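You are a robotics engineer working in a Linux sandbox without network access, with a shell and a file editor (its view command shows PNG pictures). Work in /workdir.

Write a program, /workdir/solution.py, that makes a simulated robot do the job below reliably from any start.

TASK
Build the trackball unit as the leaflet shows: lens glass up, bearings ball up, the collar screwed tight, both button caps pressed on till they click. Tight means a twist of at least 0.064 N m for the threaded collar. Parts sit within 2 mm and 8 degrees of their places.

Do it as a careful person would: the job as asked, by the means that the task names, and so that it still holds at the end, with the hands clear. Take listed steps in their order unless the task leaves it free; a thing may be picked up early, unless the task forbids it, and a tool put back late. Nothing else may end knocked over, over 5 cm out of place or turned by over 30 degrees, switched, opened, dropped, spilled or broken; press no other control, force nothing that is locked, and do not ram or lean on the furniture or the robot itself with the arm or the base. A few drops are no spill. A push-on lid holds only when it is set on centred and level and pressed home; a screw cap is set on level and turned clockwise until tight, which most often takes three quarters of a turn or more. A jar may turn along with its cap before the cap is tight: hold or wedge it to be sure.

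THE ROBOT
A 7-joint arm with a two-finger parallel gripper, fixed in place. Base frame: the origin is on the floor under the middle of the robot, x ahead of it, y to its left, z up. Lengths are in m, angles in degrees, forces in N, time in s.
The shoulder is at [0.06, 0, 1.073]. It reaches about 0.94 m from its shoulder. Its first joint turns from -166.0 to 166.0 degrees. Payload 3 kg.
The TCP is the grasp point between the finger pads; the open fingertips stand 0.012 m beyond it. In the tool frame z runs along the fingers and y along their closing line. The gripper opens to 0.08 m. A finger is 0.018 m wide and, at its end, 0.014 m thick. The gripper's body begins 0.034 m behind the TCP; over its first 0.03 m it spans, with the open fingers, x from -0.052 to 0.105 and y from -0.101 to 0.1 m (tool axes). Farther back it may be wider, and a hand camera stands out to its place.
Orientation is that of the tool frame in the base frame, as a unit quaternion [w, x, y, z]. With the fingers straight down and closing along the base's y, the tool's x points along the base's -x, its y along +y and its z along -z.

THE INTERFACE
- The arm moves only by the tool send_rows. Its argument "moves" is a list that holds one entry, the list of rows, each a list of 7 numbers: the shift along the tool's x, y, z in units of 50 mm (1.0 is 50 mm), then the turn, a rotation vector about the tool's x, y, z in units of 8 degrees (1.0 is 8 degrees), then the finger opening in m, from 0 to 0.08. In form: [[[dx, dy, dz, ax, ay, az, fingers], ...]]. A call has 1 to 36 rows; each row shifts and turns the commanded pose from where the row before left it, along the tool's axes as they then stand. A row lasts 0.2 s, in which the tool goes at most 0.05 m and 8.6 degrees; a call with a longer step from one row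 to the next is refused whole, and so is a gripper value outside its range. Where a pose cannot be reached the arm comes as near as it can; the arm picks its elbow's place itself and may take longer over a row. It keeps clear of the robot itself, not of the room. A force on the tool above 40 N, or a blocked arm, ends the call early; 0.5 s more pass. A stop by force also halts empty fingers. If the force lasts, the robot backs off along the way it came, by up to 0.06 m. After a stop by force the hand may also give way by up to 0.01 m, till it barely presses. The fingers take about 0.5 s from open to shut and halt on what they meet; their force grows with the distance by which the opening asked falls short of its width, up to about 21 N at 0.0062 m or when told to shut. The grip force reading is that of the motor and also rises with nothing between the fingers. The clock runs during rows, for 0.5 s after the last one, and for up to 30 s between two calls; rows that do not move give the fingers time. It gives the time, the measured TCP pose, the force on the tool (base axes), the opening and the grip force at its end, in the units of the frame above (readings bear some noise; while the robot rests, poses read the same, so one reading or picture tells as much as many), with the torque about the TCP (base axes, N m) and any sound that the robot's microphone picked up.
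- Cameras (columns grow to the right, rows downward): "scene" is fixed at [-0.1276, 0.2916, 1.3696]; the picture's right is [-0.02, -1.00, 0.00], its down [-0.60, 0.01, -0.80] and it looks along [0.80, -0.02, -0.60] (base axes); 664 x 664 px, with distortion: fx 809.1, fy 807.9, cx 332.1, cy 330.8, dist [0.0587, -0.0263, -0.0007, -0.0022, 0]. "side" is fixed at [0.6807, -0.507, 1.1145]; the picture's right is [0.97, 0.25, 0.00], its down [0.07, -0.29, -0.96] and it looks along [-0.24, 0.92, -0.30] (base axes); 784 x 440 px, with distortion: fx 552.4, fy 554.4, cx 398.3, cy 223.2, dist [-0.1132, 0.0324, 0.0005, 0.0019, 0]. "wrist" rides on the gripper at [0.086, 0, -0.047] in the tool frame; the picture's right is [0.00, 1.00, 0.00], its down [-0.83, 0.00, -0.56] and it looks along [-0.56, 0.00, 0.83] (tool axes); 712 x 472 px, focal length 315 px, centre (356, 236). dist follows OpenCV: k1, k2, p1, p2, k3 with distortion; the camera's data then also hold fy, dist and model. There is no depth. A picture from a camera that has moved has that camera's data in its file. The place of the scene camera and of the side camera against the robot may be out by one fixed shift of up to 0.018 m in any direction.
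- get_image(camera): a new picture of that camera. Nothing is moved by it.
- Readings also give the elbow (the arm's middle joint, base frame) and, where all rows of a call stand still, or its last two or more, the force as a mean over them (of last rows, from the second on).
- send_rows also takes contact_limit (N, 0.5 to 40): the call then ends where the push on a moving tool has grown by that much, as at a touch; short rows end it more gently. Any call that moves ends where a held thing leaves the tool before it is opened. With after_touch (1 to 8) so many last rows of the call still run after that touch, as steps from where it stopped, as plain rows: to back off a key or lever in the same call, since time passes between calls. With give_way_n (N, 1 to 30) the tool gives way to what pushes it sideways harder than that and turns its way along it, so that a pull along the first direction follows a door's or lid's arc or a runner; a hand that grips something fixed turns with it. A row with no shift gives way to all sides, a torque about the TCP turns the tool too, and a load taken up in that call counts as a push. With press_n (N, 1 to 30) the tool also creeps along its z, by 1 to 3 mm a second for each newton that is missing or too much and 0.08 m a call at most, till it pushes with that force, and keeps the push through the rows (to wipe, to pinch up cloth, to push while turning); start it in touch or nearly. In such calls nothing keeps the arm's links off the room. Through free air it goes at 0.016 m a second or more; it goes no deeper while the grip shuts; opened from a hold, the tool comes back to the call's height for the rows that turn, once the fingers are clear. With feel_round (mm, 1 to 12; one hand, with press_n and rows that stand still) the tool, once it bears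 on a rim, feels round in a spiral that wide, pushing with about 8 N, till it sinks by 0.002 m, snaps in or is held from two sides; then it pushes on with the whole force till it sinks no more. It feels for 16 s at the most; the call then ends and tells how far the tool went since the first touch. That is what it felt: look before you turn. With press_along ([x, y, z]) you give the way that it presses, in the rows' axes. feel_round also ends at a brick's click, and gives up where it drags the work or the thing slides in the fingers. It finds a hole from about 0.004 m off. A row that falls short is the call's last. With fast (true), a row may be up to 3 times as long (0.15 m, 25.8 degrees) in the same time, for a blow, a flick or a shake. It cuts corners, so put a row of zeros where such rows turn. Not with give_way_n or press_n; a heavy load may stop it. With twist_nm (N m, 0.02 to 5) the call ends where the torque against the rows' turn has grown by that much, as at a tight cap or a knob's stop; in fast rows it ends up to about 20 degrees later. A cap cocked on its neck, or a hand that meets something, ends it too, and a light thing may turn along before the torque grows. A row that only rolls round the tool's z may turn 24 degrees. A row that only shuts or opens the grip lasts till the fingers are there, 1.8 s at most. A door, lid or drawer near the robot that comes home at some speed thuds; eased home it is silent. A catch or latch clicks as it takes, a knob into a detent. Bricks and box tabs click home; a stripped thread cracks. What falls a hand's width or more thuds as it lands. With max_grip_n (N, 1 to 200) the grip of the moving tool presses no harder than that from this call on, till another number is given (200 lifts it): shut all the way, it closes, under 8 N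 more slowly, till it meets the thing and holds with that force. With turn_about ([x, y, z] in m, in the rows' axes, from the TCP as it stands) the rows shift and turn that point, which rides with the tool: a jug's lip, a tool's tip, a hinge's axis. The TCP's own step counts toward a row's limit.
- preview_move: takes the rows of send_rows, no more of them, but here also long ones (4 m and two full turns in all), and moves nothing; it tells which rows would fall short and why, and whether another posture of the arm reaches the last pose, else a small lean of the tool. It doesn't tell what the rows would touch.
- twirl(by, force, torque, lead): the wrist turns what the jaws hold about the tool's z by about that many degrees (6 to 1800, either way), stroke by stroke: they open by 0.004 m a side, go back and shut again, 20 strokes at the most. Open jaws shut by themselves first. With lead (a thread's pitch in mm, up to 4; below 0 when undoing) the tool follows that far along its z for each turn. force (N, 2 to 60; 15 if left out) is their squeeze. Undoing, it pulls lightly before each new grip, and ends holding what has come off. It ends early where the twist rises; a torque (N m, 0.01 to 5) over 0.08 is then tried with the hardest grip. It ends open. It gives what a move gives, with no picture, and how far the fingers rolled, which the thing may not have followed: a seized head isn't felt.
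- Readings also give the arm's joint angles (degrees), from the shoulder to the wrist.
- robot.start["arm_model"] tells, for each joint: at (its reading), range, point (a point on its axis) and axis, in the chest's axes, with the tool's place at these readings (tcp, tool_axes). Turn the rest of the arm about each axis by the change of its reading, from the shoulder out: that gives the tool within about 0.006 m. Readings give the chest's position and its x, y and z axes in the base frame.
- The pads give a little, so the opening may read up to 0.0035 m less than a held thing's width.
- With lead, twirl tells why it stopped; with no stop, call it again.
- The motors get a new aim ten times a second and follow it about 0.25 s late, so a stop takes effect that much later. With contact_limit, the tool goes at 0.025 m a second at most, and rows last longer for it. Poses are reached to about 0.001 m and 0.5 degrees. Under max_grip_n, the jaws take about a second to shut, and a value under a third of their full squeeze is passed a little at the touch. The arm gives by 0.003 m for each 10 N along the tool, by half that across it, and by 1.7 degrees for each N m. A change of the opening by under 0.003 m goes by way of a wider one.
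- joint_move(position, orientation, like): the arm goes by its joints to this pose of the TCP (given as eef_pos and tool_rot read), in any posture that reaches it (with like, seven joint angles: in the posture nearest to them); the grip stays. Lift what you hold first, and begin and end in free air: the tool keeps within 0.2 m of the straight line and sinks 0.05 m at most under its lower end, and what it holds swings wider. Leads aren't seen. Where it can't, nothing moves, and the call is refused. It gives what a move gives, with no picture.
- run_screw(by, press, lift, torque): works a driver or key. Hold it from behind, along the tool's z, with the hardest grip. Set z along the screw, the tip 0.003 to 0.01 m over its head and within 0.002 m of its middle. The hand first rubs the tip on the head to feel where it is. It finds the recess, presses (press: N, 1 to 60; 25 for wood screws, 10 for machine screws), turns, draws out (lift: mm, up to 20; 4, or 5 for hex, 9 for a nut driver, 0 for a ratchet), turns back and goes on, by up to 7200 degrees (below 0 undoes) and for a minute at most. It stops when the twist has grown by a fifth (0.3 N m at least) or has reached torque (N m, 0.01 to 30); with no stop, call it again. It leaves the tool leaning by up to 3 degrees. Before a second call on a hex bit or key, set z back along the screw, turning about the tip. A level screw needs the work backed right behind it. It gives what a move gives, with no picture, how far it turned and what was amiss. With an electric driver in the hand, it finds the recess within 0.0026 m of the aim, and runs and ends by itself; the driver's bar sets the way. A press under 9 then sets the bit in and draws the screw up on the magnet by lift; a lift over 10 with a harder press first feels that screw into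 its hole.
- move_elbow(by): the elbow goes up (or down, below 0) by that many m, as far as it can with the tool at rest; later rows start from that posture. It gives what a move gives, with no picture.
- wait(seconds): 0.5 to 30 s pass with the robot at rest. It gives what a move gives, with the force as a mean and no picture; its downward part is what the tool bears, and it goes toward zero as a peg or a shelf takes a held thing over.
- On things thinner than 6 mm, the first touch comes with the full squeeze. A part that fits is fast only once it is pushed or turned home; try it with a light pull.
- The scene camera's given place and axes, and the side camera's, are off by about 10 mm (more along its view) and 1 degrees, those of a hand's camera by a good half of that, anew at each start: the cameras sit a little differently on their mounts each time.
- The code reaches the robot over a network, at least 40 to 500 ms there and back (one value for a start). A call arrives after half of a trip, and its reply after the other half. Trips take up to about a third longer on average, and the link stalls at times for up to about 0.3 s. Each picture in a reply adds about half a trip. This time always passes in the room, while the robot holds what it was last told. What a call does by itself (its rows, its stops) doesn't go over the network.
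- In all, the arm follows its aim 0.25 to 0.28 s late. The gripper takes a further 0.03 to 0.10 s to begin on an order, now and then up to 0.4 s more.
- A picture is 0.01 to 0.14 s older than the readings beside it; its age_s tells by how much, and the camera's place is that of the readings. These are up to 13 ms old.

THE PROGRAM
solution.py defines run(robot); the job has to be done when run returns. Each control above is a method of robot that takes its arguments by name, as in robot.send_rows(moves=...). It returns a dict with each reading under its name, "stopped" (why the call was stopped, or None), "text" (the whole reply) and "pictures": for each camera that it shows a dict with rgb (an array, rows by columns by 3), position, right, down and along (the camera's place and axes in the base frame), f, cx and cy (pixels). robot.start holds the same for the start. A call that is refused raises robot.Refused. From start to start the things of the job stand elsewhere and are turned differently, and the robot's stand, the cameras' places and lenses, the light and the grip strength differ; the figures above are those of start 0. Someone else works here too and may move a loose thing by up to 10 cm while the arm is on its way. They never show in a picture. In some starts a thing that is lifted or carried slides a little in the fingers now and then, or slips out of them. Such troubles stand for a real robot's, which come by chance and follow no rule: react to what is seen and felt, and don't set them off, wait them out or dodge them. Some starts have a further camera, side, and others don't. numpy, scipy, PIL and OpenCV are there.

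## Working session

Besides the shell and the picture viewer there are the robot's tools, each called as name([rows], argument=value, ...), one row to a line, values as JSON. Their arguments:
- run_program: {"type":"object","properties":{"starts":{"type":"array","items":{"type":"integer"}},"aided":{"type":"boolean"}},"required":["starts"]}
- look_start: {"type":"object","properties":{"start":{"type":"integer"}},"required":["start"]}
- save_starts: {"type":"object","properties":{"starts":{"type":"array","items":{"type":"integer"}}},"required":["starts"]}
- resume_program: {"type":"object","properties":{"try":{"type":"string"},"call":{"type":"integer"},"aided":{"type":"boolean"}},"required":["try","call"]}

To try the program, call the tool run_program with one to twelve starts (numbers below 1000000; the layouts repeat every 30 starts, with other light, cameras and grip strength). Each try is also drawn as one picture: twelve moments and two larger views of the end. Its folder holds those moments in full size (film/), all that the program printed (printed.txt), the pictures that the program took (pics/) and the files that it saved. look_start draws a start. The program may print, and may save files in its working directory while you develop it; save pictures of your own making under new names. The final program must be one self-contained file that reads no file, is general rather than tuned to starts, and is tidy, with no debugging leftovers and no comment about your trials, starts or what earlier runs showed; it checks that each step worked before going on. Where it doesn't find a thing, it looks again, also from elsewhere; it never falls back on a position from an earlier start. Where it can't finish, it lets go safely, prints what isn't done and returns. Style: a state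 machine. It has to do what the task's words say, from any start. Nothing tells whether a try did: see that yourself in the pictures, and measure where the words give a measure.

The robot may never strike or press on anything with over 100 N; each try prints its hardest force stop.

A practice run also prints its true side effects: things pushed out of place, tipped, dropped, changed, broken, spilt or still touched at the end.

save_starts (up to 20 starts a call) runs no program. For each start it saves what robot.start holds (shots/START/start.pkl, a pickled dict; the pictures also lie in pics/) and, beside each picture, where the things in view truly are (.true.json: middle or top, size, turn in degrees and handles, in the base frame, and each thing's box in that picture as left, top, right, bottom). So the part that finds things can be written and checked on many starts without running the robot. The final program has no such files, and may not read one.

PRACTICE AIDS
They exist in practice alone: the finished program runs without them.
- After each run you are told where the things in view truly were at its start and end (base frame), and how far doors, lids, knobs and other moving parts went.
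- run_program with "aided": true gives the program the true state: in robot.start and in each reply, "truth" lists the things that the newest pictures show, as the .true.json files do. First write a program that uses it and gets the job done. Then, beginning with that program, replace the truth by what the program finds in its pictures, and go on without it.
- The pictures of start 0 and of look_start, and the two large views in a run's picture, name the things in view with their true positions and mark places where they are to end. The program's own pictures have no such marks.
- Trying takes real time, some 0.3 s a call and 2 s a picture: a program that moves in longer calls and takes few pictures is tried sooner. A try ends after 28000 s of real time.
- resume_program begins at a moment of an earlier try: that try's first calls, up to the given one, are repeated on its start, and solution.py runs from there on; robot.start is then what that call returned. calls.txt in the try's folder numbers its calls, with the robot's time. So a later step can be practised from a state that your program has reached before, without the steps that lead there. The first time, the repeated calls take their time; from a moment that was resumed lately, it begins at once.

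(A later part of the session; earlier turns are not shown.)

```bash
cd /workdir; cat src/40_world.py src/50_plan.py
```

```text
# ---------------------------------------------------------------- what is where, and what fits between

def shell(x, y, z, spacing):
    """Points on the faces of a box."""
    ticks = [np.linspace(*span, int(np.ceil(np.ptp(span) / spacing)) + 1) for span in (x, y, z)]
    points = box(*ticks)
    return points[((points == points.min(0)) | (points == points.max(0))).any(1)]


FINGER = np.vstack([shell((-9, 9), (0, 14), (-9, 12), 3.1),
                    *[shell((-10, 10), (2, 14 + 0.48 * (-z - 9)), (z, z), 5) for z in (-15, -21, -27, -33)]])
HAND_BODY = np.vstack([shell((-22, 22), (-102, 102), (-60, -34), 10), shell((-32, 32), (-102, 102), (-105, -62), 16),
                       shell((-52, -30), (-25, 25), (-90, -48), 10), shell((30, 85), (-12, 12), (-100, -66), 14),
                       shell((-21, 21), (-13, 13), (-26, 0), 9) @ CAMERA_AXES.T + CAMERA_PLACE,
                       shell((-48, 75), (-75, 75), (-170, -108), 25), shell((-55, 55), (-55, 55), (-290, -170), 30)])
BODY_MARGIN = 3.0


def prism_distance(local, half, corner):
    beyond = abs(local) - half
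    side = beyond[:, :2] + corner
    outward = flat(np.maximum(side, 0)) + np.minimum(side.max(1), 0) - corner
    return np.hypot(np.maximum(outward, 0), np.maximum(beyond[:, 2], 0)) + np.minimum(np.maximum(outward, beyond[:, 2]), 0)


def distance_to(thing, points):
    """Distances from a thing's surface, negative inside it."""
    local = thing.local(points)
    if thing.kind is LEAFLET:
        x, y, z = local.T
        front, back = (LEAFLET_LEAN * z - y - 2) * 0.866, y - 196 + 0.17 * z
        beyond = np.c_[abs(x) - 210, np.maximum.reduce([front, back, z - 266])]
        return flat(np.maximum(beyond, 0)) + np.minimum(beyond.max(1), 0)
    if thing.kind is TRAY:
        outward = prism_distance(local * [1, 1, 0], np.array([*TRAY.half, 1000]), 7)
        rim = np.c_[abs(outward + 2) - 2, local[:, 2] - TRAY.height]
        return np.minimum(flat(np.maximum(rim, 0)) + np.minimum(rim.max(1), 0),
                          np.maximum(outward, local[:, 2] - TRAY_FLOOR))
    return np.min([prism_distance(local - middle, half, corner) for middle, half, corner in thing.kind.prisms], axis=0)


@dataclass
class World:
    table: float = NOMINAL_TABLE
    leaflet: Thing = None
    tray: Thing = None
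    stand: Thing = None
    foot: Thing = None
    top_view: TopView = None
    loose: list = field(default_factory=list)
    fitted: list = field(default_factory=list)   # the parts that are on the foot, in its frame

    @property
    def mounted(self):
        return [part.carried(self.foot.p, self.foot.R) for part in self.fitted if self.foot]

    @property
    def things(self):
        fixed = [self.leaflet, self.tray, self.stand, self.foot]
        return [thing for thing in fixed if thing] + self.loose + self.mounted

    def without(self, thing):
        return replace(self, loose=[other for other in self.loose if other is not thing])

    def parts(self, kind):
        return [thing for thing in self.loose if thing.kind is kind]

    def hiding(self, view, thing, load=None):
        """The bodies that may stand between the camera and a thing."""
        eye, level, bodies = view.camera()[0], max(thing.bottom, thing.sunk) + 2, []
        for other in self.things + ([load.carried(view.tcp, view.tool_axes)] if load else []):
            itself = other.kind is thing.kind and (thing.kind.count == 1 or flat(other.middle - thing.middle) < 9)
            if itself or other.kind in (TRAY, STAND):
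                continue
            for body in other.bodies:
                over = body[:, 2].min() > level and flat(body.mean(0) - thing.p) < thing.kind.half.max()
                before = body[:, 2].max() > level and flat(body.mean(0) - eye) < flat(thing.middle - eye) - 3
                if over or before:
                    bodies.append(body)
        return bodies

    def floor_under(self, kind, view, pixel):
        """The level on which a part stands that shows at this pixel."""
        def over(thing, level, inset):
            place = view.on_level(pixel, self.table + level + kind.height / 2)
            return thing and (abs(thing.local(place)[:2]) < thing.kind.half - inset).all()

        if kind is BOARD and over(self.stand or self.tray, BOARD_STAND, 3):
            return self.table + BOARD_STAND
        if over(self.foot, PLATE_TOP, 3):
            return self.table + PLATE_TOP
        return self.table + (TRAY_FLOOR if over(self.tray, TRAY_FLOOR, 5) else 0)

    @property
    def screens(self):
        """The bodies behind which loose parts may hide."""
        return [body for thing in [self.leaflet, *self.mounted] for body in thing.bodies] + self.foot.bodies[1:]

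    def missing(self, kind):
        return kind.count - sum(part.kind is kind for part in self.fitted + self.loose)

    def update(self, views, held=None):
        """Enters the loose parts that these pictures show and strikes those that are gone; returns the seen ones."""
        hidden, seen = self.screens + (held.bodies if held else []), []
        for kind in PARTS:
            known = self.parts(kind)
            room = self.missing(kind) + len(known) - bool(held and held.kind is kind)
            found = find_parts(views, kind, self.floor_under, hidden, known) if room > 0 else []
            ranked = [(new.score + any(same_spot(old, new) for old in known), new) for new in found]
            for old in known:
                matches = [patch_match(view, old, view.open_pixels(hidden)) for view in views]
                matches = [match for match in matches if match is not None]
                gone = len(matches) >= min(len(views), 2) > 0 and max(matches) < 0.15
                if not gone and not any(same_spot(old, new) for new in found):
                    ranked.append((0.5, old))
            kept = [thing for _, thing in sorted(ranked, key=lambda entry: -entry[0])[:room]]
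            self.loose = [thing for thing in self.loose if thing.kind is not kind] + kept
            seen += [thing for thing in kept if thing in found]
            hidden = hidden + [body for thing in kept if thing in found or kind is COLLAR for body in thing.bodies]
        return seen

    def enter_tumbled(self, views, kind, instead_of=None):
        """Enters a part that leans or lies on something, if the pictures show that better; returns it or None."""
        others = self.without(instead_of).loose
        part = find_tumbled(views, kind, self.screens + [body for thing in others for body in thing.bodies])
        if not part or instead_of and part.score < instead_of.score + 0.12:
            return None
        self.loose = others + [part]
        return part

    def distance(self, points, limit=40.0):
        """Least distance of each point from the table or any thing, up to limit."""
        least = np.minimum(points[:, 2] - self.table, limit)
        for thing in self.things:
            size = np.linalg.norm([*thing.kind.half, thing.kind.height / 2]) + limit
            near = ((points - thing.middle) ** 2).sum(1) < size ** 2
            if near.any():
                least[near] = np.minimum(least[near], distance_to(thing, points[near]))
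        return least

    def clearance(self, pose, opening, load=None):
        """Free space round the hand and its load (a thing in its frame); negative if it cannot be there.

        The space under the fingers counts tenfold, as heights are known much better than places.
        """
        if pose.spare_reach() < 5:
            return pose.spare_reach() - 50
        finger = FINGER + [0, opening / 2, 0]
        close = [finger, finger * [1, -1, 1]] + ([load.at(load.kind.points[::2])] if load else [])
        close = np.vstack(close) @ pose.R.T + pose.p
        room = self.distance(close).min()
        if 0 < room < 10:
            room = min(10 * room, self.distance(close + 9 * room * UP).min())
        return min(room, self.distance(HAND_BODY @ pose.R.T + pose.p).min() - BODY_MARGIN)

    def route(self, start, goal, opening, load=None):
        """Way points that pass over everything, from above start to above goal; None if there are none."""
        def raised(pose, height):
            finger = FINGER + [0, opening / 2, 0]
            points = np.vstack([finger, HAND_BODY] + ([load.at(load.kind.points)] if load else []))
            return pose.shifted(UP * max(0, self.table + height - (points @ pose.R[2] + pose.p[2]).min()))

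        def free(way):
            poses = [pose for a, b in zip(way, way[1:]) for pose in a.steps_to(b, 15, 8)]
            least = min(8, *(self.clearance(end, opening, load) - 1 for end in (way[0], way[-1])))
            return least > -1 and all(self.clearance(pose, opening, load) >= least for pose in poses)

        for back, height in sorted(itertools.product((0, 50, 110, 180), (58, 85, 115, 160, 220)), key=sum):
            ends = [raised(pose, height) for pose in (start, goal)]
            inner = [pose.shifted(-polar(min(back, max(0, flat(pose.p - SHOULDER) - 480)), azimuth(pose.p)))
                     for pose in ends]
            way = [ends[0], *inner, ends[1]]
            if free(way):
                return way
        return None

    def viewpoints(self, target, distance, best_pitch):
        """Poses, one for each yaw that allows it, from which the hand camera has a free view of target."""
        poses, pitches = [], sorted((0, 20, 35, 50, -10), key=lambda pitch: abs(pitch - best_pitch + 3))
        in_the_way = replace(self, foot=None) if flat(target - self.foot.p) < 30 else self
        for turn in range(-105, 196, 15):
            for pitch, off_axis in itertools.product(pitches, (0, -15, -27)):
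                pose = Pose(np.zeros(3), azimuth(target) + turn, pitch)
                ray = pose.R @ CAMERA_AXES @ [0, np.sin(np.radians(off_axis)), np.cos(np.radians(off_axis))]
                pose = pose.shifted(target - distance * ray - pose.R @ CAMERA_PLACE)
                sight = target - ray * np.arange(45, distance, 8)[:, None]
                if (ray[2] < -0.6 and pose.p[2] > self.table + 70 and in_the_way.distance(sight).min() > 6
                        and self.clearance(pose, 80) > 10):
                    poses.append(pose)
                    break
        return poses

    def free_spots(self, near):
        """Places on the bare table, well within reach, with the roomiest and nearest first."""
        top = self.top_view
        bare = ndimage.distance_transform_edt(ndimage.binary_closing(top.table_mask(), iterations=3)) * top.CELL
        spots, bare = top.points[::6, ::6].reshape(-1, 3) * [1, 1, 0] + UP * self.table, bare[::6, ::6].ravel()
        usable = (bare > 36) & (abs(flat(spots - SHOULDER) - 600) < 130)
        spots, bare = spots[usable], bare[usable]
        room = replace(self, table=-np.inf).distance(spots + UP * 8, limit=80)
        merit = np.minimum(room, bare + 15) - 0.05 * flat(spots - near)
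        return [spots[k] for k in np.argsort(-merit) if room[k] > 40]


# ---------------------------------------------------------------- the leaflet's steps, and grasps for them

@dataclass(eq=False)
class Step:
    """One part and its place; heights are over the underside of the foot."""
    kind: Kind
    at: np.ndarray            # its place on the foot
    home: float               # height of its underside when it is in place
    entry: float              # height at which it meets what guides it
    release: float            # height at which it is let go
    tips: float               # height of the fingertips over its underside while it is held
    tool_yaws: tuple = tuple(range(0, 360, 15))   # in the foot's frame; the first is preferred if only two
    offset: float = 0.0       # the fingers keep this much farther from the foot's middle than the part

    def goal(self, foot, z=None):
        return Thing(self.kind, foot.at(self.at + UP * (self.home if z is None else z)), foot.R)


CARRIER_TOP = BOSS_TOP + BOARD.height + CARRIER.height
MIDDLE = np.zeros(3)
PITCHES = (-22, 45)   # between these the hand stays clear of the table
STEPS = (
    Step(BOARD, MIDDLE, BOSS_TOP, PIN_TOP, BOSS_TOP + 3.2, -2.5),
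    Step(CARRIER, MIDDLE, CARRIER_TOP - 14, PIN_TOP, CARRIER_TOP - 14, 4),
    Step(LENS, MIDDLE, 28.4, CARRIER_TOP, 35, 6),
    *[Step(BEARING, at, 33.3, CARRIER_TOP, 35.6, 5.5, (bearing_of(at) + 180, bearing_of(at)), 2) for at in POCKETS],
    Step(BALL, MIDDLE, 44.2, 48, 44.2, 9),
    Step(COLLAR, MIDDLE, PLATE_TOP, CARRIER_TOP, 20.5, 22),
    *[Step(kind, at, 16.8, 23, 16.8, 5, (bearing_of(at) + 180, bearing_of(at))) for kind, at in zip(CAPS, SWITCHES)],
)


@dataclass
class Transfer:
    """Where the hand takes a thing, and where it lets it go."""
    thing: Thing
    grasp: Pose
    opening: float
    release: Pose


def width_across(thing, yaw):
    """The width between fingers that close on a thing at this yaw; the foot is held by its boss."""
    return np.ptp(thing.at(BOSS if thing.kind is FOOT else thing.kind.points) @ polar(1, yaw + 90))


def pinch(place, tips, yaw, pitch=0.0, aside=0.0):
    """The pose with the fingers round place and their lowest corner at the height tips."""
    pose = Pose(np.zeros(3), yaw, pitch)
    corners = np.array([[-9, 0, 12], [9, 0, 12]]) @ pose.R.T
    lead = pose.R @ [np.clip(aside - pitch / 5, -9, 9), 0, 12]
    return pose.shifted([*(place - lead)[:2], tips - corners[:, 2].min()]).unwound()


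def tip_height(world, thing, wanted):
    """The height of the fingertips round a thing; they reach below it only where it is on the stand."""
    on_stand = world.stand and thing.bottom > world.stand.top - 2 and flat(thing.p - world.stand.p) < 15
    return thing.bottom + (wanted if on_stand else max(wanted, 0.2))


def grasp_room(world, thing, pose):
    """Free space round a grasp, and the opening to come in with."""
    for gap in (12, 6):
        opening = width_across(thing, pose.yaw) + gap
        room = world.without(thing).clearance(pose, opening)
        if room > 2:
            break
    return min(room, gap), opening


def mount_poses(world, step, margin=3):
    """The tool poses at which a step can be done, each with its merit."""
    goal, poses = step.goal(world.foot, step.release), []
    others = replace(world, foot=None, fitted=[])
    outward = world.foot.R @ step.at / max(np.linalg.norm(step.at), 1)
    for rank, yaw in enumerate(step.tool_yaws):
        pose = pinch(goal.p + step.offset * outward, goal.p[2] + step.tips, world.foot.yaw + yaw)
        room = min(others.clearance(pose, width_across(goal, pose.yaw) + 8), pose.spare_reach() - 5)
        if room > margin:
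            liked = -20 * rank if len(step.tool_yaws) == 2 else -abs(pose.yaw - azimuth(pose.p)) / 30
            poses.append((min(room, 15) + liked, pose))
    return poses


def plan_mounting(world, step, thing):
    """The best way to take a thing straight to its place, or None."""
    if thing.tilt > 10:
        return None
    goal, places = step.goal(world.foot), mount_poses(world.without(thing), step)
    rooms, plans = {}, []
    for merit, place in places:
        if thing.kind in KEYED:
            yaws = [place.yaw + thing.yaw - goal.yaw + half for half in ((0, 180) if thing.kind in CAPS else (0,))]
        else:
            yaws = range(0, 360, 10)
        for yaw in yaws:
            aside = rot_z(yaw - place.yaw) @ (place.p - goal.p)
            grasp = pinch(thing.p + aside, tip_height(world, thing, step.tips), yaw)
            key = tuple(np.round([*grasp.p, grasp.yaw], 1))
            if key not in rooms:
                rooms[key] = grasp_room(world, thing, grasp)
            room, opening = rooms[key]
            if room > 1:
                plans.append((merit + 3 * room - abs(grasp.yaw - place.yaw) / 40, Transfer(thing, grasp, opening, place)))
    return max(plans, key=lambda plan: plan[0])[1] if plans else None


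def upright_holds(thing):
    """Ways to hold a standing thing: (cost, place, height of the tips, yaw, pitch, aside, pitch to let go at)."""
    yaws = thing.yaw + np.arange(0, 360, 90) if thing.kind in CAPS else range(0, 360, 15)
    heights = {BOARD: (-3,), BALL: (7,), COLLAR: (18,)}.get(thing.kind, (2, 5))
    for yaw, tips, pitch, aside in itertools.product(yaws, heights, range(-20, 51, 10), (0, -6, 6, -11, 11)):
        if abs(aside - pitch / 5) < 10.5 and (pitch or abs(aside) < 7):
            yield abs(pitch) / 5 + tips / 2 + abs(aside), thing.middle, tips, yaw, pitch, aside, pitch


def leaning_holds(thing):
    """Ways to hold a thing that leans, lies or is upside down; the wrist rights it as far as it can."""
    if thing.tilt < 135:
        headings = [bearing_of(thing.R[:, 2])]
    else:
        headings = [thing.yaw, thing.yaw + 180] if thing.kind in CAPS else range(0, 360, 20)
    tips = max(1, (thing.top - thing.bottom) / 2 - 10)
    grip_at = thing.at(UP * 8.5) if thing.kind in SMALL and 45 < thing.tilt < 135 else thing.middle
    for heading, side, pitch in itertools.product(headings, (1, -1), (-22, -10, 0, 10, 20, 30, 45)):
        yaw, end = heading + 90 - 90 * side, np.clip(pitch - side * thing.tilt, *PITCHES)
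        left = thing.tilt - abs(end - pitch)
        if left < 27 or (thing.tilt > 135 and left < 117):
            yield abs(pitch) / 10 + abs(end) / 20 - side - 40, grip_at, tips, yaw, pitch, 0, end
        if thing.tilt > 45:
            yield abs(pitch) / 5, thing.middle, tips, yaw, pitch, 0, pitch


def moving_grasps(world, thing):
    """Grasps good enough to carry a thing to another spot: (pose, opening, pitch to let go at); best first."""
    holds = leaning_holds(thing) if thing.tilt > 10 else upright_holds(thing)
    grasps = []
    for cost, place, tips, yaw, pitch, aside, end in sorted(holds, key=lambda hold: hold[0]):
        grasp = pinch(place, tip_height(world, thing, tips), yaw, pitch, aside)
        room, opening = grasp_room(world, thing, grasp)
        if room > 0.5:
            grasps.append((cost - 2 * min(room, 6) - min(grasp.spare_reach(), 25) / 5, grasp, opening, end))
        if len(grasps) == 25:
            break
    return [grasp[1:] for grasp in sorted(grasps, key=lambda grasp: grasp[0])]


def settled(thing, floor):
    """How a thing comes to rest when it is let go just over a level."""
    leaning = polar(1, bearing_of(thing.R[:, 2]) + 90)
    turn = Rotation.from_rotvec(leaning * (90 * round(thing.tilt / 90) - thing.tilt), degrees=True)
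    return resting(thing.kind, thing.middle, floor, turn.as_matrix() @ thing.R)


def plan_move(world, step, thing):
    """A way to put a thing, stood up if it lies, on a spot from which it can go on; or None."""
    others = world.without(thing)
    for (grasp, opening, pitch), spot in itertools.product(moving_grasps(world, thing)[:5], others.free_spots(thing.p)[:60:6]):
        load = thing.within(grasp.p, grasp.R)
        for turn in sorted(range(-180, 180, 30), key=abs):
            release = Pose(np.zeros(3), grasp.yaw + turn + azimuth(spot) - azimuth(thing.p), pitch)
            turned = load.carried(release.p, release.R)
            lowest = min(turned.bottom, (FINGER @ release.R[2]).min() - 0.3)
            release = release.shifted([*(spot - turned.middle)[:2], spot[2] - lowest]).unwound()
            put = load.carried(release.p, release.R)
            put = settled(put, spot[2])
            after = replace(others, loose=others.loose + [put])
            if others.clearance(release, opening) > 0.5 and (
                    plan_mounting(after, step, put) if put.tilt < 10 else
                    any(first.pitch != last for first, _, last in moving_grasps(after, put))):
                return Transfer(thing, grasp, opening, release)
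    return None


def foot_suits(world, margin=4):
    """Whether the hand can do every step with the foot where it is; loose parts will be gone by then."""
    bare = replace(world, loose=[])
    return all(len(mount_poses(bare, step, margin)) >= (10 if len(step.tool_yaws) > 2 else 1) for step in STEPS[::-1])


def plan_foot_shift(world, lengths, margin):
    """The smallest slide of the foot after which it suits, or None."""
    foot, inward = world.foot, azimuth(world.foot.p) + 180
    others, rim = replace(world, foot=None, fitted=[], table=-np.inf), slab(64, 38, 16, (0, 8))
    rim = np.vstack([rim + share * (np.roll(rim, 1, 0) - rim) for share in np.arange(0, 1, 0.05)])
    options = itertools.product(lengths, (0, -20, 20, -45, 45, -70, 70), (0, -13, 13, -26, 26))
    for length, side, turn in sorted(options, key=lambda option: option[0] + abs(option[2]) / 2 + abs(option[1]) / 20):
        shift = polar(length, inward + side)
        way = [foot.moved(shift * share, rot_z(turn * share)) for share in np.linspace(0.1, 1, 10)]
        after = replace(world, foot=way[-1])
        if min(others.distance(stage.at(rim)).min() for stage in way) < 4 or not foot_suits(after, margin):
            continue
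        for pitch, yaw in itertools.product((0, -10, 10, 20), sorted(range(-90, 195, 15), key=abs)):
            grasp = pinch(foot.p, foot.p[2] + PLATE_TOP + 1.5, azimuth(foot.p) + yaw, pitch)
            release = grasp.turned(turn, foot.p).shifted(shift)
            if world.clearance(grasp, 54) > 1 and after.clearance(release, 54) > 1:
                return Transfer(foot, grasp, 54, release)
    return None
```

```bash
cd /workdir; cat src/60_hand.py src/dev_tail.py
```

```text
# ---------------------------------------------------------------- looking and carrying

SLIDING = freedoms([(0.7, 0, 0), (0, 0.05, 0), (0, 0, 0.5)], [(0, 0.7, 0), (0, 0, 0.7)])   # in the tool's axes
SLIDING_FAR = freedoms([(2, 0, 0), (0, 0.1, 0), (0, 0, 3)], [(0, 10, 0), (0, 0, 2)])
SLIGHTLY = freedoms([(3, 0, 0), (0, 3, 0)], [(0, 0, 3)])
SQUEEZE = {BOARD: 14, BALL: 16, COLLAR: 14}


def along(axes, ways):
    return np.c_[ways[:, :3] @ axes.T, ways[:, 3:] @ axes.T]


class Hand:
    """The arm and its camera at work among the things of the world."""

    def __init__(self, robot):
        self.robot = robot
        self.arm = Arm(robot)
        self.world = World()
        self.optics = Optics()
        self.load = None    # the held part, in the tool's frame

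    @property
    def held(self):
        return self.load.carried(self.arm.p, self.arm.axes)

    @property
    def upright_pitch(self):
        """The tool's pitch at which the held part is upright."""
        axis = self.load.R[:, 2]
        return np.degrees(np.arctan2(axis[0], -axis[2]))

    def picture(self):
        return View(self.robot.get_image(camera="wrist")["pictures"]["wrist"], self.optics, self.arm.width)

    def refit(self, views, thing, ways=ON_LEVEL, reaches=(5, 3, 2, 2)):
        return fit(views, thing, ways, reaches, partial(self.world.hiding, thing=thing, load=self.load))

    def travel(self, goal, opening=None):
        """Goes over everything to a pose, setting the fingers on the way, and comes down warily."""
        arm = self.arm
        arm.aim_here()
        way = self.world.route(arm.aim, goal, max(arm.width, opening or 0), self.load)
        if way is None:
            raise Trouble("there is no free way")
        if opening:
            arm.glide(way[0])
            arm.opening = min(opening, 80)
        pace = 40 if not self.load else 8 if self.load.kind is BALL else 16
        if way[-1].p[2] < goal.p[2] + 5:
            arm.glide(*way, goal, shift=pace, rest=2)
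        else:
            arm.glide(*way, shift=pace, rest=1)
            arm.glide(goal, shift=5, rest=2, contact_limit=6)

    def look_from(self, pose, opening=None):
        self.travel(pose, opening)
        return self.picture()

    def inspect(self, target, turns, distance, pitch=20):
        """Pictures of a spot from sides that are about these angles apart."""
        poses = self.world.viewpoints(target, distance, pitch) or self.world.viewpoints(target, distance + 90, pitch)
        if not poses:
            return []

        def nearest(yaw):
            return min(poses, key=lambda pose: abs(wrap(pose.yaw - yaw)))

        first = min(poses, key=lambda pose: abs(pose.yaw - self.arm.aim.yaw) / 10 + sum(
            abs(wrap(nearest(pose.yaw + turn).yaw - pose.yaw - turn)) for turn in turns))
        chosen = {pose.yaw: pose for pose in (nearest(first.yaw + turn) for turn in turns)}
        order = sorted(chosen, reverse=bool(self.arm.aim.yaw > np.mean(list(chosen))))
        return [self.look_from(chosen[yaw]) for yaw in order]

    def take(self, transfer):
        """Grips a thing after a last look at it."""
        arm, thing, grasp = self.arm, transfer.thing, transfer.grasp
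        tips = (FINGER @ grasp.R[2]).min()
        above = grasp.at_height(thing.top + 10 - tips)
        view = self.look_from(above, transfer.opening)
        in_sight = patch_match(view, thing, view.open_pixels(self.world.hiding(view, thing))) is not None
        seen = self.refit([view], thing, reaches=(7, 4, 2, 2)) if in_sight or thing.kind is FOOT else thing
        self.world = self.world.without(thing)
        if seen.score < 0.3 or flat(seen.p - thing.p) > 4:
            raise Trouble(f"the {thing.kind.name} is not where it was")
        turn = wrap(seen.yaw - thing.yaw) if thing.kind in KEYED else 0
        grasp = grasp.turned(turn, thing.middle).shifted(seen.middle - thing.middle)
        arm.glide(grasp.at_height(above.p[2] - 5))
        on_floor = grasp.p[2] + tips < thing.bottom + 0.5 < self.world.table + BOARD_STAND - 2
        if arm.lower(grasp.p[2] - on_floor, limit=4) and arm.p[2] > grasp.p[2] + 2:
            raise Trouble("the fingers met something")
        if on_floor:
            arm.grip(0, 5)
        arm.grip(0, SQUEEZE.get(thing.kind, 20))
        if not -3.5 < arm.width - width_across(seen, grasp.yaw) < 1.5:
            raise Trouble(f"the fingers did not get the {thing.kind.name}")
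        across = arm.axes[:, 1]
        seen = seen.moved(across * ((arm.p - seen.middle) @ across))
        if thing.kind in CAPS and thing.tilt < 10:
            seen = seen.moved(turn=rot_z(wrap(bearing_of(across) - bearing_of(seen.R[:, 1]), -45, 90)))
        self.load = seen.within(arm.p, arm.axes)

    def check_load(self, view):
        """Measures how the held part sits, since it may have slid; returns whether it was made out."""
        guess = self.load.carried(view.tcp, view.tool_axes)
        seen = fit([view], guess, along(view.tool_axes, SLIDING), (4, 2, 2))
        shifts = [(0, 0, z) for z in (0, 2, 4, 7, -2, -5)] + [(x, 0, 0) for x in (-4, -2, 2, 4)]
        swings = [view.tool_axes @ rot_y(angle) @ view.tool_axes.T for angle in (-35, -20, 20, 35) if guess.kind in SMALL]
        guesses = [guess.moved(view.tool_axes @ shift) for shift in shifts] + [guess.moved(turn=turn) for turn in swings]
        slid = best_fit([view], guesses, ways=along(view.tool_axes, SLIDING_FAR), reaches=(4, 3, 2, 2))
        self.note(" load", seen.score, slid.score, (slid.p - seen.p) @ view.tool_axes, slid.tilt)
        if slid.score > seen.score + (0.15 if guess.kind in (BEARING, *CAPS) else 0.03):
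            seen = slid
        if self.arm.width < 3:
            raise Trouble(f"the {guess.kind.name} has left the fingers")
        if seen.score > 0.4:
            self.load = seen.within(view.tcp, view.tool_axes)
        return seen.score > 0.4

    def pose_for(self, goal, yaw):
        """The tool pose, near this yaw, that brings the held part upright onto goal."""
        pose = Pose(np.zeros(3), yaw, np.clip(self.upright_pitch, -12, 12))
        if goal.kind in KEYED:
            period = 180 if goal.kind in CAPS else 360
            miss = goal.yaw - self.load.carried(pose.p, pose.R).yaw
            pose = pose.turned(wrap(miss, -period / 2, period), pose.p)
        return pose.shifted(goal.p - pose.R @ self.load.p)

    def let_go(self):
        """Opens the fingers and lifts them clear; returns the part as it was left."""
        part, self.load = self.held, None
        self.arm.grip(self.arm.width + (6 if part.kind in SMALL else 10))
        self.arm.rise_to(part.top + 24)
        return part

    def set_down(self, release):
        """Puts the held part on the table, from a pose at which it touches that, after a look at the spot."""
        arm, table = self.arm, self.world.table
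        view = self.look_from(release.shifted(58 * UP))
        self.check_load(view)
        self.world.update([view], self.held)
        if replace(self.world, table=-np.inf).clearance(release, arm.width + 10, self.load) < 0.5:
            raise Trouble("the spot is not free")
        arm.glide(release.shifted(12 * UP), shift=5, rest=2, contact_limit=4)
        lowest = min(self.held.bottom + 0.7, (FINGER @ arm.axes[2]).min() + arm.p[2] + 1)
        if arm.lower(arm.p[2] - lowest + table - 1.4, limit=3) and self.held.bottom > table + 10:
            raise Trouble("the spot is not free")
        self.world.loose.append(settled(self.let_go(), table))


# ======== development only
import pickle, time, io, base64, traceback, os
KINDS = {k.name: k for k in (FOOT, TRAY, STAND, LEAFLET, *PARTS)}
class _P(pickle.Pickler):
    def persistent_id(self, o): return o.name if isinstance(o, Kind) else None
    def reducer_override(self, o):
        if isinstance(o, type) and o.__name__ in ('Thing','World','Pose','Transfer','Optics','TopView'): return (str, (o.__name__,))
        if type(o).__name__ in ('Thing','World','Pose','Transfer','Optics','TopView'): return (dict, (dict(_cls=type(o).__name__, **o.__dict__),))
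        return NotImplemented
class _U(pickle.Unpickler):
    def persistent_load(self, n): return KINDS[n]
def _rebuild(o):
    if isinstance(o, dict):
        d = {k: _rebuild(v) for k, v in o.items() if k != '_cls'}
        if '_cls' in o:
            x = object.__new__(globals()[o['_cls']]); x.__dict__.update(d); return x
        return d
    if isinstance(o, (list, tuple)): return type(o)(_rebuild(v) for v in o)
    return o
def _dumps(o):
    f = io.BytesIO(); _P(f).dump(o); return f.getvalue()
def _loads(b): return _rebuild(_U(io.BytesIO(b)).load())
def _fmt(w):
    if isinstance(w, (float, np.floating)): return f'{w:.2f}'
    if isinstance(w, np.ndarray): return str(w.round(2).tolist())
    return str(w)
class _Spy:
    def __init__(s, robot): s.r = robot; s.n = CALL0; s.start = robot.start; s.Refused = robot.Refused; s.pics = []; s.truth = {}; s.b = None; s.f = open('dev.log', 'w'); s.c = open('calls.log', 'w')
    def __getattr__(s, name):
        def call(**k):
            d = getattr(s.r, name)(**k); s.n += 1
            if name == 'get_image':
                b = s.b; pic = dict(d['pictures'][k['camera']]); rgb = pic.pop('rgb')
                s.pics.append(dict(call=s.n, tag=b.tag, pic=pic, png=cv2.imencode('.webp', rgb[:, :, ::-1], [cv2.IMWRITE_WEBP_QUALITY, 101])[1].tobytes(), opening=b.arm.width, truth=d.get('truth'), mount=b.optics.mount.copy(), table_colour=b.optics.table_colour, known=_dumps((replace(b.world, top_view=None), b.load))))
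            else:
                ex = [l for l in d['text'].split('\n') if not l.split(':')[0] in ('time_s','eef_pos','tool_rot','wrist_force','wrist_torque','grip_width','finger_force','joint angles','elbow','chest position','chest axes',"joints allow a turn about the tool's z of")]
                print(s.n, s.b.tag, len(k.get('moves', [[]])[0]), {a: v for a, v in k.items() if a not in ('moves', 'max_grip_n')}, d['time_s'], (np.array(d['eef_pos'])*1000).round(1).tolist(), d['wrist_force'], d['wrist_torque'], d['grip_width'], d['finger_force'], ex, file=s.c, flush=True)
            if d.get('truth'): s.last = d['truth']
            return d
        return call
def run(robot):
    spy = _Spy(robot); t0 = time.time(); c0 = time.process_time()
    b = object.__new__(Builder); spy.b = b; b.tag = ''
    def note(*w): print(spy.n, b.tag, *map(_fmt, w), file=spy.f, flush=True)
    if RESUME:
        b.robot = spy; b.arm = Arm(spy); st = _loads(base64.b64decode(RESUME)); b.arm.__dict__.update(st.pop('_arm')); first = st.pop('_state'); b.__dict__.update(st); b.overview = []
    else:
        b.__init__(spy); first = 'find_work'
    b.note = note; snaps = {}
    def wrap_state(name):
        f = getattr(b, name)
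        def g():
            k = len(b.world.fitted); b.tag = f'{name}:{STEPS[k].kind.name if k < len(STEPS) else "end"}{k}'
            st = {a: v for a, v in b.__dict__.items() if a not in ('robot', 'arm', 'overview') and not callable(v)}
            st['world'] = replace(b.world, top_view=None); st['_arm'] = {a: v for a, v in b.arm.__dict__.items() if a not in ('robot', 'reply')}; st['_state'] = name
            snaps[spy.n] = _dumps(st); note(f'>> t={b.arm.reply["time_s"]} real={time.time()-t0:.0f} cpu={time.process_time()-c0:.0f}')
            try: return f()
            except Trouble as e: note('TROUBLE', e); raise
            except Exception as e: note('TROUBLE CRASH', traceback.format_exc()[-900:]); raise
        g.__name__ = name; setattr(b, name, g)
    for name in STATES: wrap_state(name)
    def spy_on(name):
        f = getattr(b, name)
        def g(*a, **k):
            old = b.load; r = f(*a, **k)
            if name == 'refit': note(' refit', r.kind.name, 'd', r.p - a[1].p, wrap(r.yaw - a[1].yaw), 's', r.score)
            elif b.load: note(' ' + name, b.load.p, b.load.R[:2, 2] * 57.3, b.load.yaw, 's', b.load.score, 'w', b.arm.width)
            return r
        setattr(b, name, g)
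    for name in ('refit', 'take', 'check_load'): spy_on(name)
    try: b.run(getattr(b, first))
    except Exception: print(traceback.format_exc()[-1500:])
    note('END', f'real={time.time()-t0:.0f}')
    pickle.dump(dict(pics=spy.pics, snaps=snaps, top=_dumps(b.world.top_view)), open('log.pkl', 'wb'))
```

```bash
cd /workdir; cat src/70_task.py
```

```text
# ---------------------------------------------------------------- the state machine

SEATED = freedoms([(0.4, 0, 0), (0, 0.4, 0), (0, 0, 3)], 2 * np.eye(3))
NEARBY = box(np.arange(-2, 2.01, 0.1), np.arange(-1.5, 1.51, 0.1), (0,))   # in the tool's axes
PATIENCE = 16  # setbacks borne in one step


def likeliest(expected, misses):
    """The place near the expected pose at which a part is likeliest to go in, given where it did not."""
    places = expected.p + NEARBY @ expected.R.T
    odds = np.exp(-(NEARBY[:, 0] / 0.8) ** 2 - (NEARBY[:, 1] / 0.55) ** 2)
    for miss in misses:
        odds *= 1 - 0.8 * np.exp(-(flat(places - miss) / 0.45) ** 2)
    return places[odds.argmax()]


def is_home(part, goal, slack=1.0):
    """Whether a measured part is at its goal; slack widens the tolerances."""
    off = part.within(goal.p, goal.R)
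    errors = (flat(off.p) / 1.6, off.p[2] / 1.4, -off.p[2] / 2.5, off.tilt / 6, abs(off.yaw) / 7)
    return part.score > 0.35 and max(errors) < slack


class Builder(Hand):
    """Each state is a method that returns the next state."""

    def __init__(self, robot):
        super().__init__(robot)
        self.heading = work_heading(robot.start["pictures"]["scene"])
        self.overview = []
        self.target = None      # the loose part that is due
        self.place = None       # the tool pose planned for putting it in
        self.last_seen = None   # where that part was last
        self.pressed = False    # whether the cap that is due has been pressed from above
        self.setbacks = 0

    @property
    def step(self):
        return STEPS[len(self.world.fitted)]

    def run(self, state):
        while state and self.setbacks <= PATIENCE:
            try:
                state = state()
            except Exception as trouble:   # a refused call or a failed computation is a setback like any other
                print(f"{state.__name__}: {trouble}")
                self.setbacks += 1
                state = self.recover
        if state:
            self.give_up()

    # -------- getting to know the table

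    def find_work(self):
        """Looks about with the hand camera if the fixed one does not show the parts."""
        self.arm.rise_to(NOMINAL_TABLE + 300)
        for turn in (0, 45, -45, 90, -90):
            if self.heading is None:
                self.arm.glide(Pose(around_robot(480, turn, 1050), turn, -6), rest=2)
                self.heading = work_heading(self.robot.get_image(camera="wrist")["pictures"]["wrist"])
        if self.heading is None:
            raise Trouble("the parts are not in sight")
        return self.survey

    def survey(self):
        """Looks over the table from all sides and enters what stands there."""
        heading, world, self.heading = self.heading, self.world, None
        poses = [*[Pose(around_robot(510, heading + turn, 1000), heading + turn, -6) for turn in (-25, 0, 25)],
                 Pose(around_robot(560, heading + 20, 910), heading + 110, 30),
                 *[Pose(around_robot(610, heading + turn, 905), heading + turn + 180, 48) for turn in (20, 0, -20)],
                 Pose(around_robot(560, heading - 20, 910), heading - 110, 30)]
        views = self.overview = []
        for pose in poses:
            self.arm.glide(pose, rest=2)
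            views.append(self.picture())
        self.optics.table_colour = commonest_colour(views[3:])
        leaflet = find_leaflet(views, calibrate_on_features(views, self.optics.mount), world.table)
        if not leaflet:
            raise Trouble("the leaflet is not in sight")
        hidden = leaflet.bodies
        top = TopView(views, around_robot(680, azimuth(leaflet.p), 0), world.table + 12, hidden)
        feet = [foot.moved(turn=rot_z(half)) for foot in top.rectangles(FOOT, world.table) for half in (0, 180)]
        foot = best_fit(views, feet, hidden_by=hidden, reaches=(6, 4, 3, 2))
        tray = best_fit(views, top.rectangles(TRAY, world.table), hidden_by=hidden + foot.bodies, reaches=(6, 4, 3, 2))
        self.note("found", leaflet.score, foot.score, tray.score)
        if foot.score < 0.25:
            raise Trouble("the foot is not in sight")
        world.leaflet, world.top_view, world.foot, world.tray, self.heading = leaflet, top, foot, tray, heading
        world.update(views)
        for board in world.parts(BOARD):
            if board.bottom > world.table + BOARD_STAND - 2:
                world.stand = Thing(STAND, board.p - UP * STAND.height)
        return self.calibrate

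    def calibrate(self):
        """Measures the foot from close by, and with it the table's height and the camera's seat."""
        world = self.world
        views = self.inspect(world.foot.middle, (0, 90, 180, 270), 160)
        feet = [self.refit(views, world.foot.moved(turn=rot_z(half)), UPRIGHT, (8, 5, 3, 2)) for half in (0, 180)]
        foot = max(feet, key=lambda foot: foot.score)
        self.note("feet", feet[0].score, feet[1].score)
        if foot.score < 0.5:
            world.foot = None
            raise Trouble("the foot is not where it was")
        world.foot = foot
        foot, *loose = calibrate_on_edges(views + self.overview, [foot, *world.loose], world.hiding)
        rise = foot.p[2] - world.table
        world.foot, world.table = foot, foot.p[2]
        world.loose = [new.moved(UP * (old.p[2] + rise - new.p[2])) for old, new in zip(world.loose, loose)]
        return self.place_foot

    def place_foot(self):
        """Slides the bare foot a little if the hand cannot do every step where it stands."""
        if self.world.fitted or foot_suits(self.world):
            return self.find_part
        short, long = (15, 30, 45), (60, 80)
        shifts = (plan_foot_shift(self.world, *option) for option in ((short, 9), (short, 5), (long, 9), (long, 5)))
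        transfer = next(filter(None, shifts), None)
        if not transfer:
            return self.find_part
        self.take(transfer)
        turned = self.arm.aim.turned(transfer.release.yaw - transfer.grasp.yaw, transfer.grasp.p)
        self.arm.glide(turned.shifted(transfer.release.p - transfer.grasp.p), shift=4, turn=2.5)
        self.world.foot = settled(self.let_go(), self.world.table)
        self.setbacks += 1
        return self.examine_foot

    # -------- one step of the leaflet

    def find_part(self):
        """Measures the part that is due from close by."""
        world, kind = self.world, self.step.kind
        if not world.parts(kind):
            return self.search
        thing = min(world.parts(kind), key=lambda thing: (thing.tilt > 10, flat(thing.p - world.foot.p)))
        self.last_seen = thing.middle
        turns = (0, 90, 180) if thing.tilt > 10 else (0, 90)
        views = self.inspect(thing.middle, turns, 130 + 2 * kind.half.max(), pitch=0 if kind is LENS else 20)
        seen = [new for new in world.update(views) if new.kind is kind and flat(new.middle - thing.middle) < 25]
        self.target = seen[0] if seen else None
        self.note("target", [(new.score, new.tilt) for new in seen])
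        if not seen:
            world.loose = world.without(thing).loose
        if not seen or self.setbacks and seen[0].score < 0.8:
            self.target = world.enter_tumbled(views, kind, instead_of=self.target) or self.target
        if self.target and (self.target.tilt <= 10 or thing.tilt > 10):
            return self.pick
        self.setbacks += 1
        return self.find_part

    def pick(self):
        """Takes the part; if it cannot go straight to its place, puts it on a better spot first."""
        thing = self.target
        transfer = plan_mounting(self.world, self.step, thing)
        if transfer:
            self.place = transfer.release
            self.take(transfer)
            return self.insert
        transfer = plan_move(self.world, self.step, thing)
        if not transfer:
            raise Trouble(f"the {thing.kind.name} cannot be gripped where it is")
        self.take(transfer)
        self.set_down(transfer.release)
        self.setbacks += 1
        return self.find_part

    def insert(self):
        """Brings the held part over its place, measures both, and lowers it."""
        arm, step, world = self.arm, self.step, self.world
        hover = 38 if step.kind in CAPS else 6
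        self.last_seen = step.goal(world.foot).middle
        self.travel(self.pose_for(step.goal(world.foot, step.entry + hover), self.place.yaw))
        for _ in range(4):
            view = self.picture()
            if not self.check_load(view) or abs(self.upright_pitch) > 14:
                raise Trouble(f"the {step.kind.name} is askew in the fingers")
            guide = self.refit([view], world.mounted[1] if step.kind in (*SMALL, BALL) else world.foot, SLIGHTLY)
            if guide.score < 0.3:
                raise Trouble("the foot is not where it was")
            goal = step.goal(replace(guide, p=np.array([*guide.p[:2], world.table])), step.entry)
            if self.press_on(goal) if step.kind in CAPS else self.peck(goal):
                return self.tighten if step.kind is COLLAR else self.release
            arm.rise_to(arm.p[2] + self.sunk_by() + hover)
        raise Trouble(f"the {step.kind.name} does not go in")

    def sunk_by(self):
        """How far the held part is below the height at which it meets its guide."""
        return self.world.table + self.step.entry - self.held.p[2]

    def peck(self, goal):
        """Dips the held part lightly at its place, again and again, until it goes in; returns whether it did."""
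        arm, misses = self.arm, []
        for _ in range(6):
            entry = self.pose_for(goal, self.place.yaw)
            arm.settle(replace(entry, p=likeliest(entry, misses) + 0.3 * UP), within=0.5)
            went_in = self.ease_down(entry)
            self.note("peck", went_in, (arm.p - entry.p) @ entry.R, arm.force @ entry.R)
            if went_in:
                return True
            if goal.kind in SMALL:
                # The picture gave the part's line of sight; the touch tells where on that line it is.
                sight = self.load.p - CAMERA_PLACE
                self.load = self.load.moved(-self.sunk_by() * sight / sight[2])
            misses.append(arm.p)
            arm.glide(arm.aim.at_height(arm.p[2] + max(self.sunk_by(), 0) + 3))
        return False

    def ease_down(self, entry):
        """Lowers the held part in steps too short to push it hard; returns whether it got in."""
        arm, small, depth = self.arm, self.step.kind in SMALL, self.step.entry - self.step.release
        while self.sunk_by() < min(depth - 0.5, 5):
            self.note("   down", (arm.p - entry.p) @ entry.R, arm.force @ entry.R)
            delicate = small and self.sunk_by() < 3
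            if arm.force[2] > (LIGHT_TOUCH if delicate else 4):
                return not delicate and self.sunk_by() > depth - 1.5
            arm.glide(arm.aim.shifted(-UP * min(1.3 if small else 1.7, depth - self.sunk_by() + 0.3)), rest=3)
        if depth > 5:
            arm.lower(arm.p[2] + self.sunk_by() - depth - (self.step.kind is not BOARD), limit=4)
        return self.sunk_by() > depth - (2.6 if self.step.kind is COLLAR else 1.5)

    def press_on(self, goal):
        """Sets the held cap on its switch and presses; returns whether it went onto the switch."""
        arm, entry = self.arm, self.pose_for(goal, self.place.yaw)
        arm.clicked = self.pressed = False
        arm.settle(entry.shifted(UP), within=0.35)
        arm.lower(entry.p[2] - self.step.entry + self.step.home - 1, limit=4)
        self.note("lowered", self.sunk_by(), (arm.p - entry.p) @ entry.R)
        if not arm.clicked:
            arm.send([[0] * 7] * 2, press_n=15, feel_round=3)
            arm.aim_here()
        self.note("press", arm.clicked, self.sunk_by(), (arm.p - entry.p) @ entry.R, arm.reply["stopped"])
        return arm.clicked or self.sunk_by() > 3.5

    def press_home(self):
        """Presses with shut fingers on the cap that sits on its switch but has not clicked."""
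        arm, cap = self.arm, self.step.goal(self.world.foot)
        self.travel(pinch(cap.p, cap.top + 12, self.place.yaw))
        arm.grip(0, 20)
        arm.lower(arm.p[2] - 14, limit=4)
        arm.send([[0] * 7] * 10, press_n=20)
        arm.aim_here()
        self.note("pressed", arm.clicked, arm.p[2] - 12 - cap.top, arm.force)
        arm.rise_to(cap.top + 40)
        arm.grip(60)
        self.pressed = True
        return self.examine_foot

    def tighten(self):
        """Screws the collar down stroke by stroke."""
        arm, world = self.arm, self.world
        grasp = Pose(world.foot.at(UP * 51), 0)
        yaws = azimuth(grasp.p) + np.arange(-100, 195, 6.0)
        others = replace(world, foot=None, fitted=[])
        spans = ndimage.label([others.clearance(replace(grasp, yaw=yaw), 64) > 5 for yaw in yaws])[0]
        if not spans.any():
            raise Trouble("there is no room to turn the collar")
        yaws = yaws[spans == np.bincount(spans)[1:].argmax() + 1]
        if not self.load:
            self.travel(replace(grasp, yaw=yaws[-1]), 64)
        self.load = None
        for _ in range(int(1800 / max(np.ptp(yaws), 60)) + 1):
            arm.grip(64)
            arm.roll(arm.aim.yaw - yaws[-1], pace=22)
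            arm.settle(replace(grasp, yaw=yaws[-1]), within=0.5)
            arm.grip(0, SQUEEZE[COLLAR])
            stopped = arm.roll(np.ptp(yaws), pace=12, press_n=3, twist_nm=0.07)
            self.note("stroke", np.ptp(yaws), arm.aim.yaw - yaws[0], arm.p[2] - grasp.p[2], arm.width, stopped)
            if stopped and self.twists_tight(arm.aim.yaw - yaws[0]):
                self.load = self.step.goal(world.foot).within(arm.p, arm.axes)
                return self.release
        raise Trouble("the collar does not get tight")

    def twists_tight(self, room):
        """Turns on in small steps, as far as there is room; returns whether the collar got tight."""
        twists = []
        while sum(twists[-2:]) < 2 * 0.14 and len(twists) < min(room, 45) / 1.5:
            self.arm.send([[0, 0, 0, 0, 0, 1.5 / 8, 0]])
            twists.append(self.arm.twist)
        self.arm.aim_here()
        self.note("twists", twists)
        return sum(twists[-2:]) >= 2 * 0.14 or len(twists) > 20 and np.mean(twists[-10:]) > 0.095

    def measure(self, views, step):
        """A step's part as the pictures show it at, or a little over, its place."""
        guesses = [step.goal(self.world.foot, step.home + high) for high in (0, 2.5, 5.5, 9)]
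        if step.kind in SMALL:
            guesses = [replace(guess, sunk=guess.top - (1.5 if step.kind is LENS else 7)) for guess in guesses]
        seen = max((self.refit(views, guess, SEATED, (4, 3, 2, 2)) for guess in guesses), key=lambda part: part.score)
        self.note("seen", seen.within(guesses[0].p, guesses[0].R).p, seen.tilt, wrap(seen.yaw - guesses[0].yaw), seen.score)
        return replace(seen, sunk=-np.inf)

    def release(self):
        """Lets the part go and looks whether it sits in its place."""
        world, step = self.world, self.step
        self.let_go()
        view = self.picture()
        turns = (0, -7, -15, -25) if step.kind is COLLAR else (0,)
        foot = best_fit([view], [world.foot.moved(turn=rot_z(turn)) for turn in turns], ways=SLIGHTLY,
                        hidden_by=world.hiding(view, world.foot) + step.goal(world.foot).bodies)
        self.note("foot", foot.p - world.foot.p, wrap(foot.yaw - world.foot.yaw), foot.score)
        if foot.score > 0.4:
            world.foot = foot
        if is_home(self.measure([view], step), step.goal(world.foot)) and (self.arm.clicked or step.kind not in CAPS):
            return self.next_step
        self.setbacks += 1
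        return self.examine_foot

    def next_step(self):
        self.world.fitted.append(self.step.goal(Thing(FOOT, np.zeros(3))))
        self.setbacks, self.arm.clicked, self.pressed = 0, False, False
        return self.find_part if len(self.world.fitted) < len(STEPS) else self.finish

    def finish(self):
        with suppress(Trouble, self.robot.Refused):
            self.arm.rise_to(self.world.table + 160)
        print("The trackball unit is built.")

    # -------- when something has gone wrong

    def recover(self):
        """Frees the hand, then sees how things stand."""
        arm = self.arm
        arm.aim_here()
        if self.load and self.load.kind is not FOOT:
            arm.grip(0)
            if arm.width > 3:
                return self.put_aside
            self.last_seen = np.array([*arm.p[:2], self.world.table + 10])
        self.load = None
        arm.grip(arm.opening or arm.width + 8)
        return self.examine_foot if self.world.foot and self.heading is not None else self.find_work

    def put_aside(self):
        """Sets the held part down on a free spot."""
        arm, world = self.arm, self.world
        pitch = np.clip(self.upright_pitch if -47 < self.upright_pitch < 70 else arm.aim.pitch, *PITCHES)
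        for spot, turn in itertools.product(world.free_spots(arm.p)[:60:6], (0, 45, -45, 90, -90)):
            pose = Pose(np.zeros(3), azimuth(spot) + turn, pitch)
            part = self.load.carried(pose.p, pose.R)
            pose = pose.shifted([*(spot - part.middle)[:2], spot[2] - min(part.bottom, (FINGER @ pose.R[2]).min())])
            if world.clearance(pose.shifted(UP), arm.width + 10) > 3:
                self.set_down(pose)
                return self.examine_foot
        raise Trouble("there is no free spot")

    def examine_foot(self):
        """Measures the foot anew, and looks whether the part that is due is on it."""
        world, step = self.world, self.step
        views = self.inspect(world.foot.middle, (0, 90, 180), 170, pitch=0)
        foot = self.refit(views, world.foot, reaches=(8, 5, 3, 2))
        if foot.score < 0.55:
            guesses = [world.foot.moved([x, y, 0], rot_z(turn)) for x, y, turn in box((-7, 0, 7), (-7, 0, 7), (-8, 0, 8))]
            foot = max((self.refit(views, guess, reaches=(8, 6, 4, 2)) for guess in guesses), key=lambda foot: foot.score)
        self.note("foot", foot.p - world.foot.p, wrap(foot.yaw - world.foot.yaw), foot.score)
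        if foot.score < 0.42:
            world.foot = None
            raise Trouble("the foot is not where it was")
        world.foot = foot
        world.update(views)
        if not world.missing(step.kind):
            return self.place_foot
        part = self.measure(views, step)
        if part.score < 0.45:
            return self.find_part if world.enter_tumbled(views, step.kind) else self.search
        if step.kind is COLLAR:
            return self.tighten
        if step.kind not in CAPS:
            if is_home(part, step.goal(foot)):
                return self.next_step
        elif is_home(part, step.goal(foot), slack=2.5):
            if self.arm.clicked:
                return self.next_step
            if not self.pressed:
                return self.press_home
        self.target = part
        world.loose.append(part)
        return self.pick

    def search(self):
        """Looks for the part that is due: where it was last, then all over the table."""
        world, kind = self.world, self.step.kind
        centre = world.foot.p if self.last_seen is None else self.last_seen
        spots = [around_robot(radius, self.heading + turn, world.table)
                 for turn in (0, 22, -22, 44, -44) for radius in (480, 640, 800)]
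        for spot in [centre, *sorted(spots, key=lambda spot: flat(spot - centre))]:
            views = self.inspect(spot, (0, 120), 260)
            world.update(views)
            if not world.missing(kind) or world.enter_tumbled(views, kind):
                break
        if not world.parts(kind):
            raise Trouble(f"the {kind.name} is not to be found")
        return self.find_part

    def give_up(self):
        """Puts down what the hand holds, lifts it clear, and tells what is not done."""
        with suppress(Trouble, self.robot.Refused):
            if self.load and self.load.kind is not FOOT and self.arm.width > 3:
                self.arm.aim_here()
                self.put_aside()
        with suppress(Trouble, self.robot.Refused):
            self.arm.aim_here()
            self.arm.grip(self.arm.width + 8)
            self.arm.rise_to(self.world.table + 160)
        print("Not fitted:", ", ".join(step.kind.name for step in STEPS[len(self.world.fitted):]))


def run(robot):
    builder = Builder(robot)
    builder.run(builder.find_work)
```

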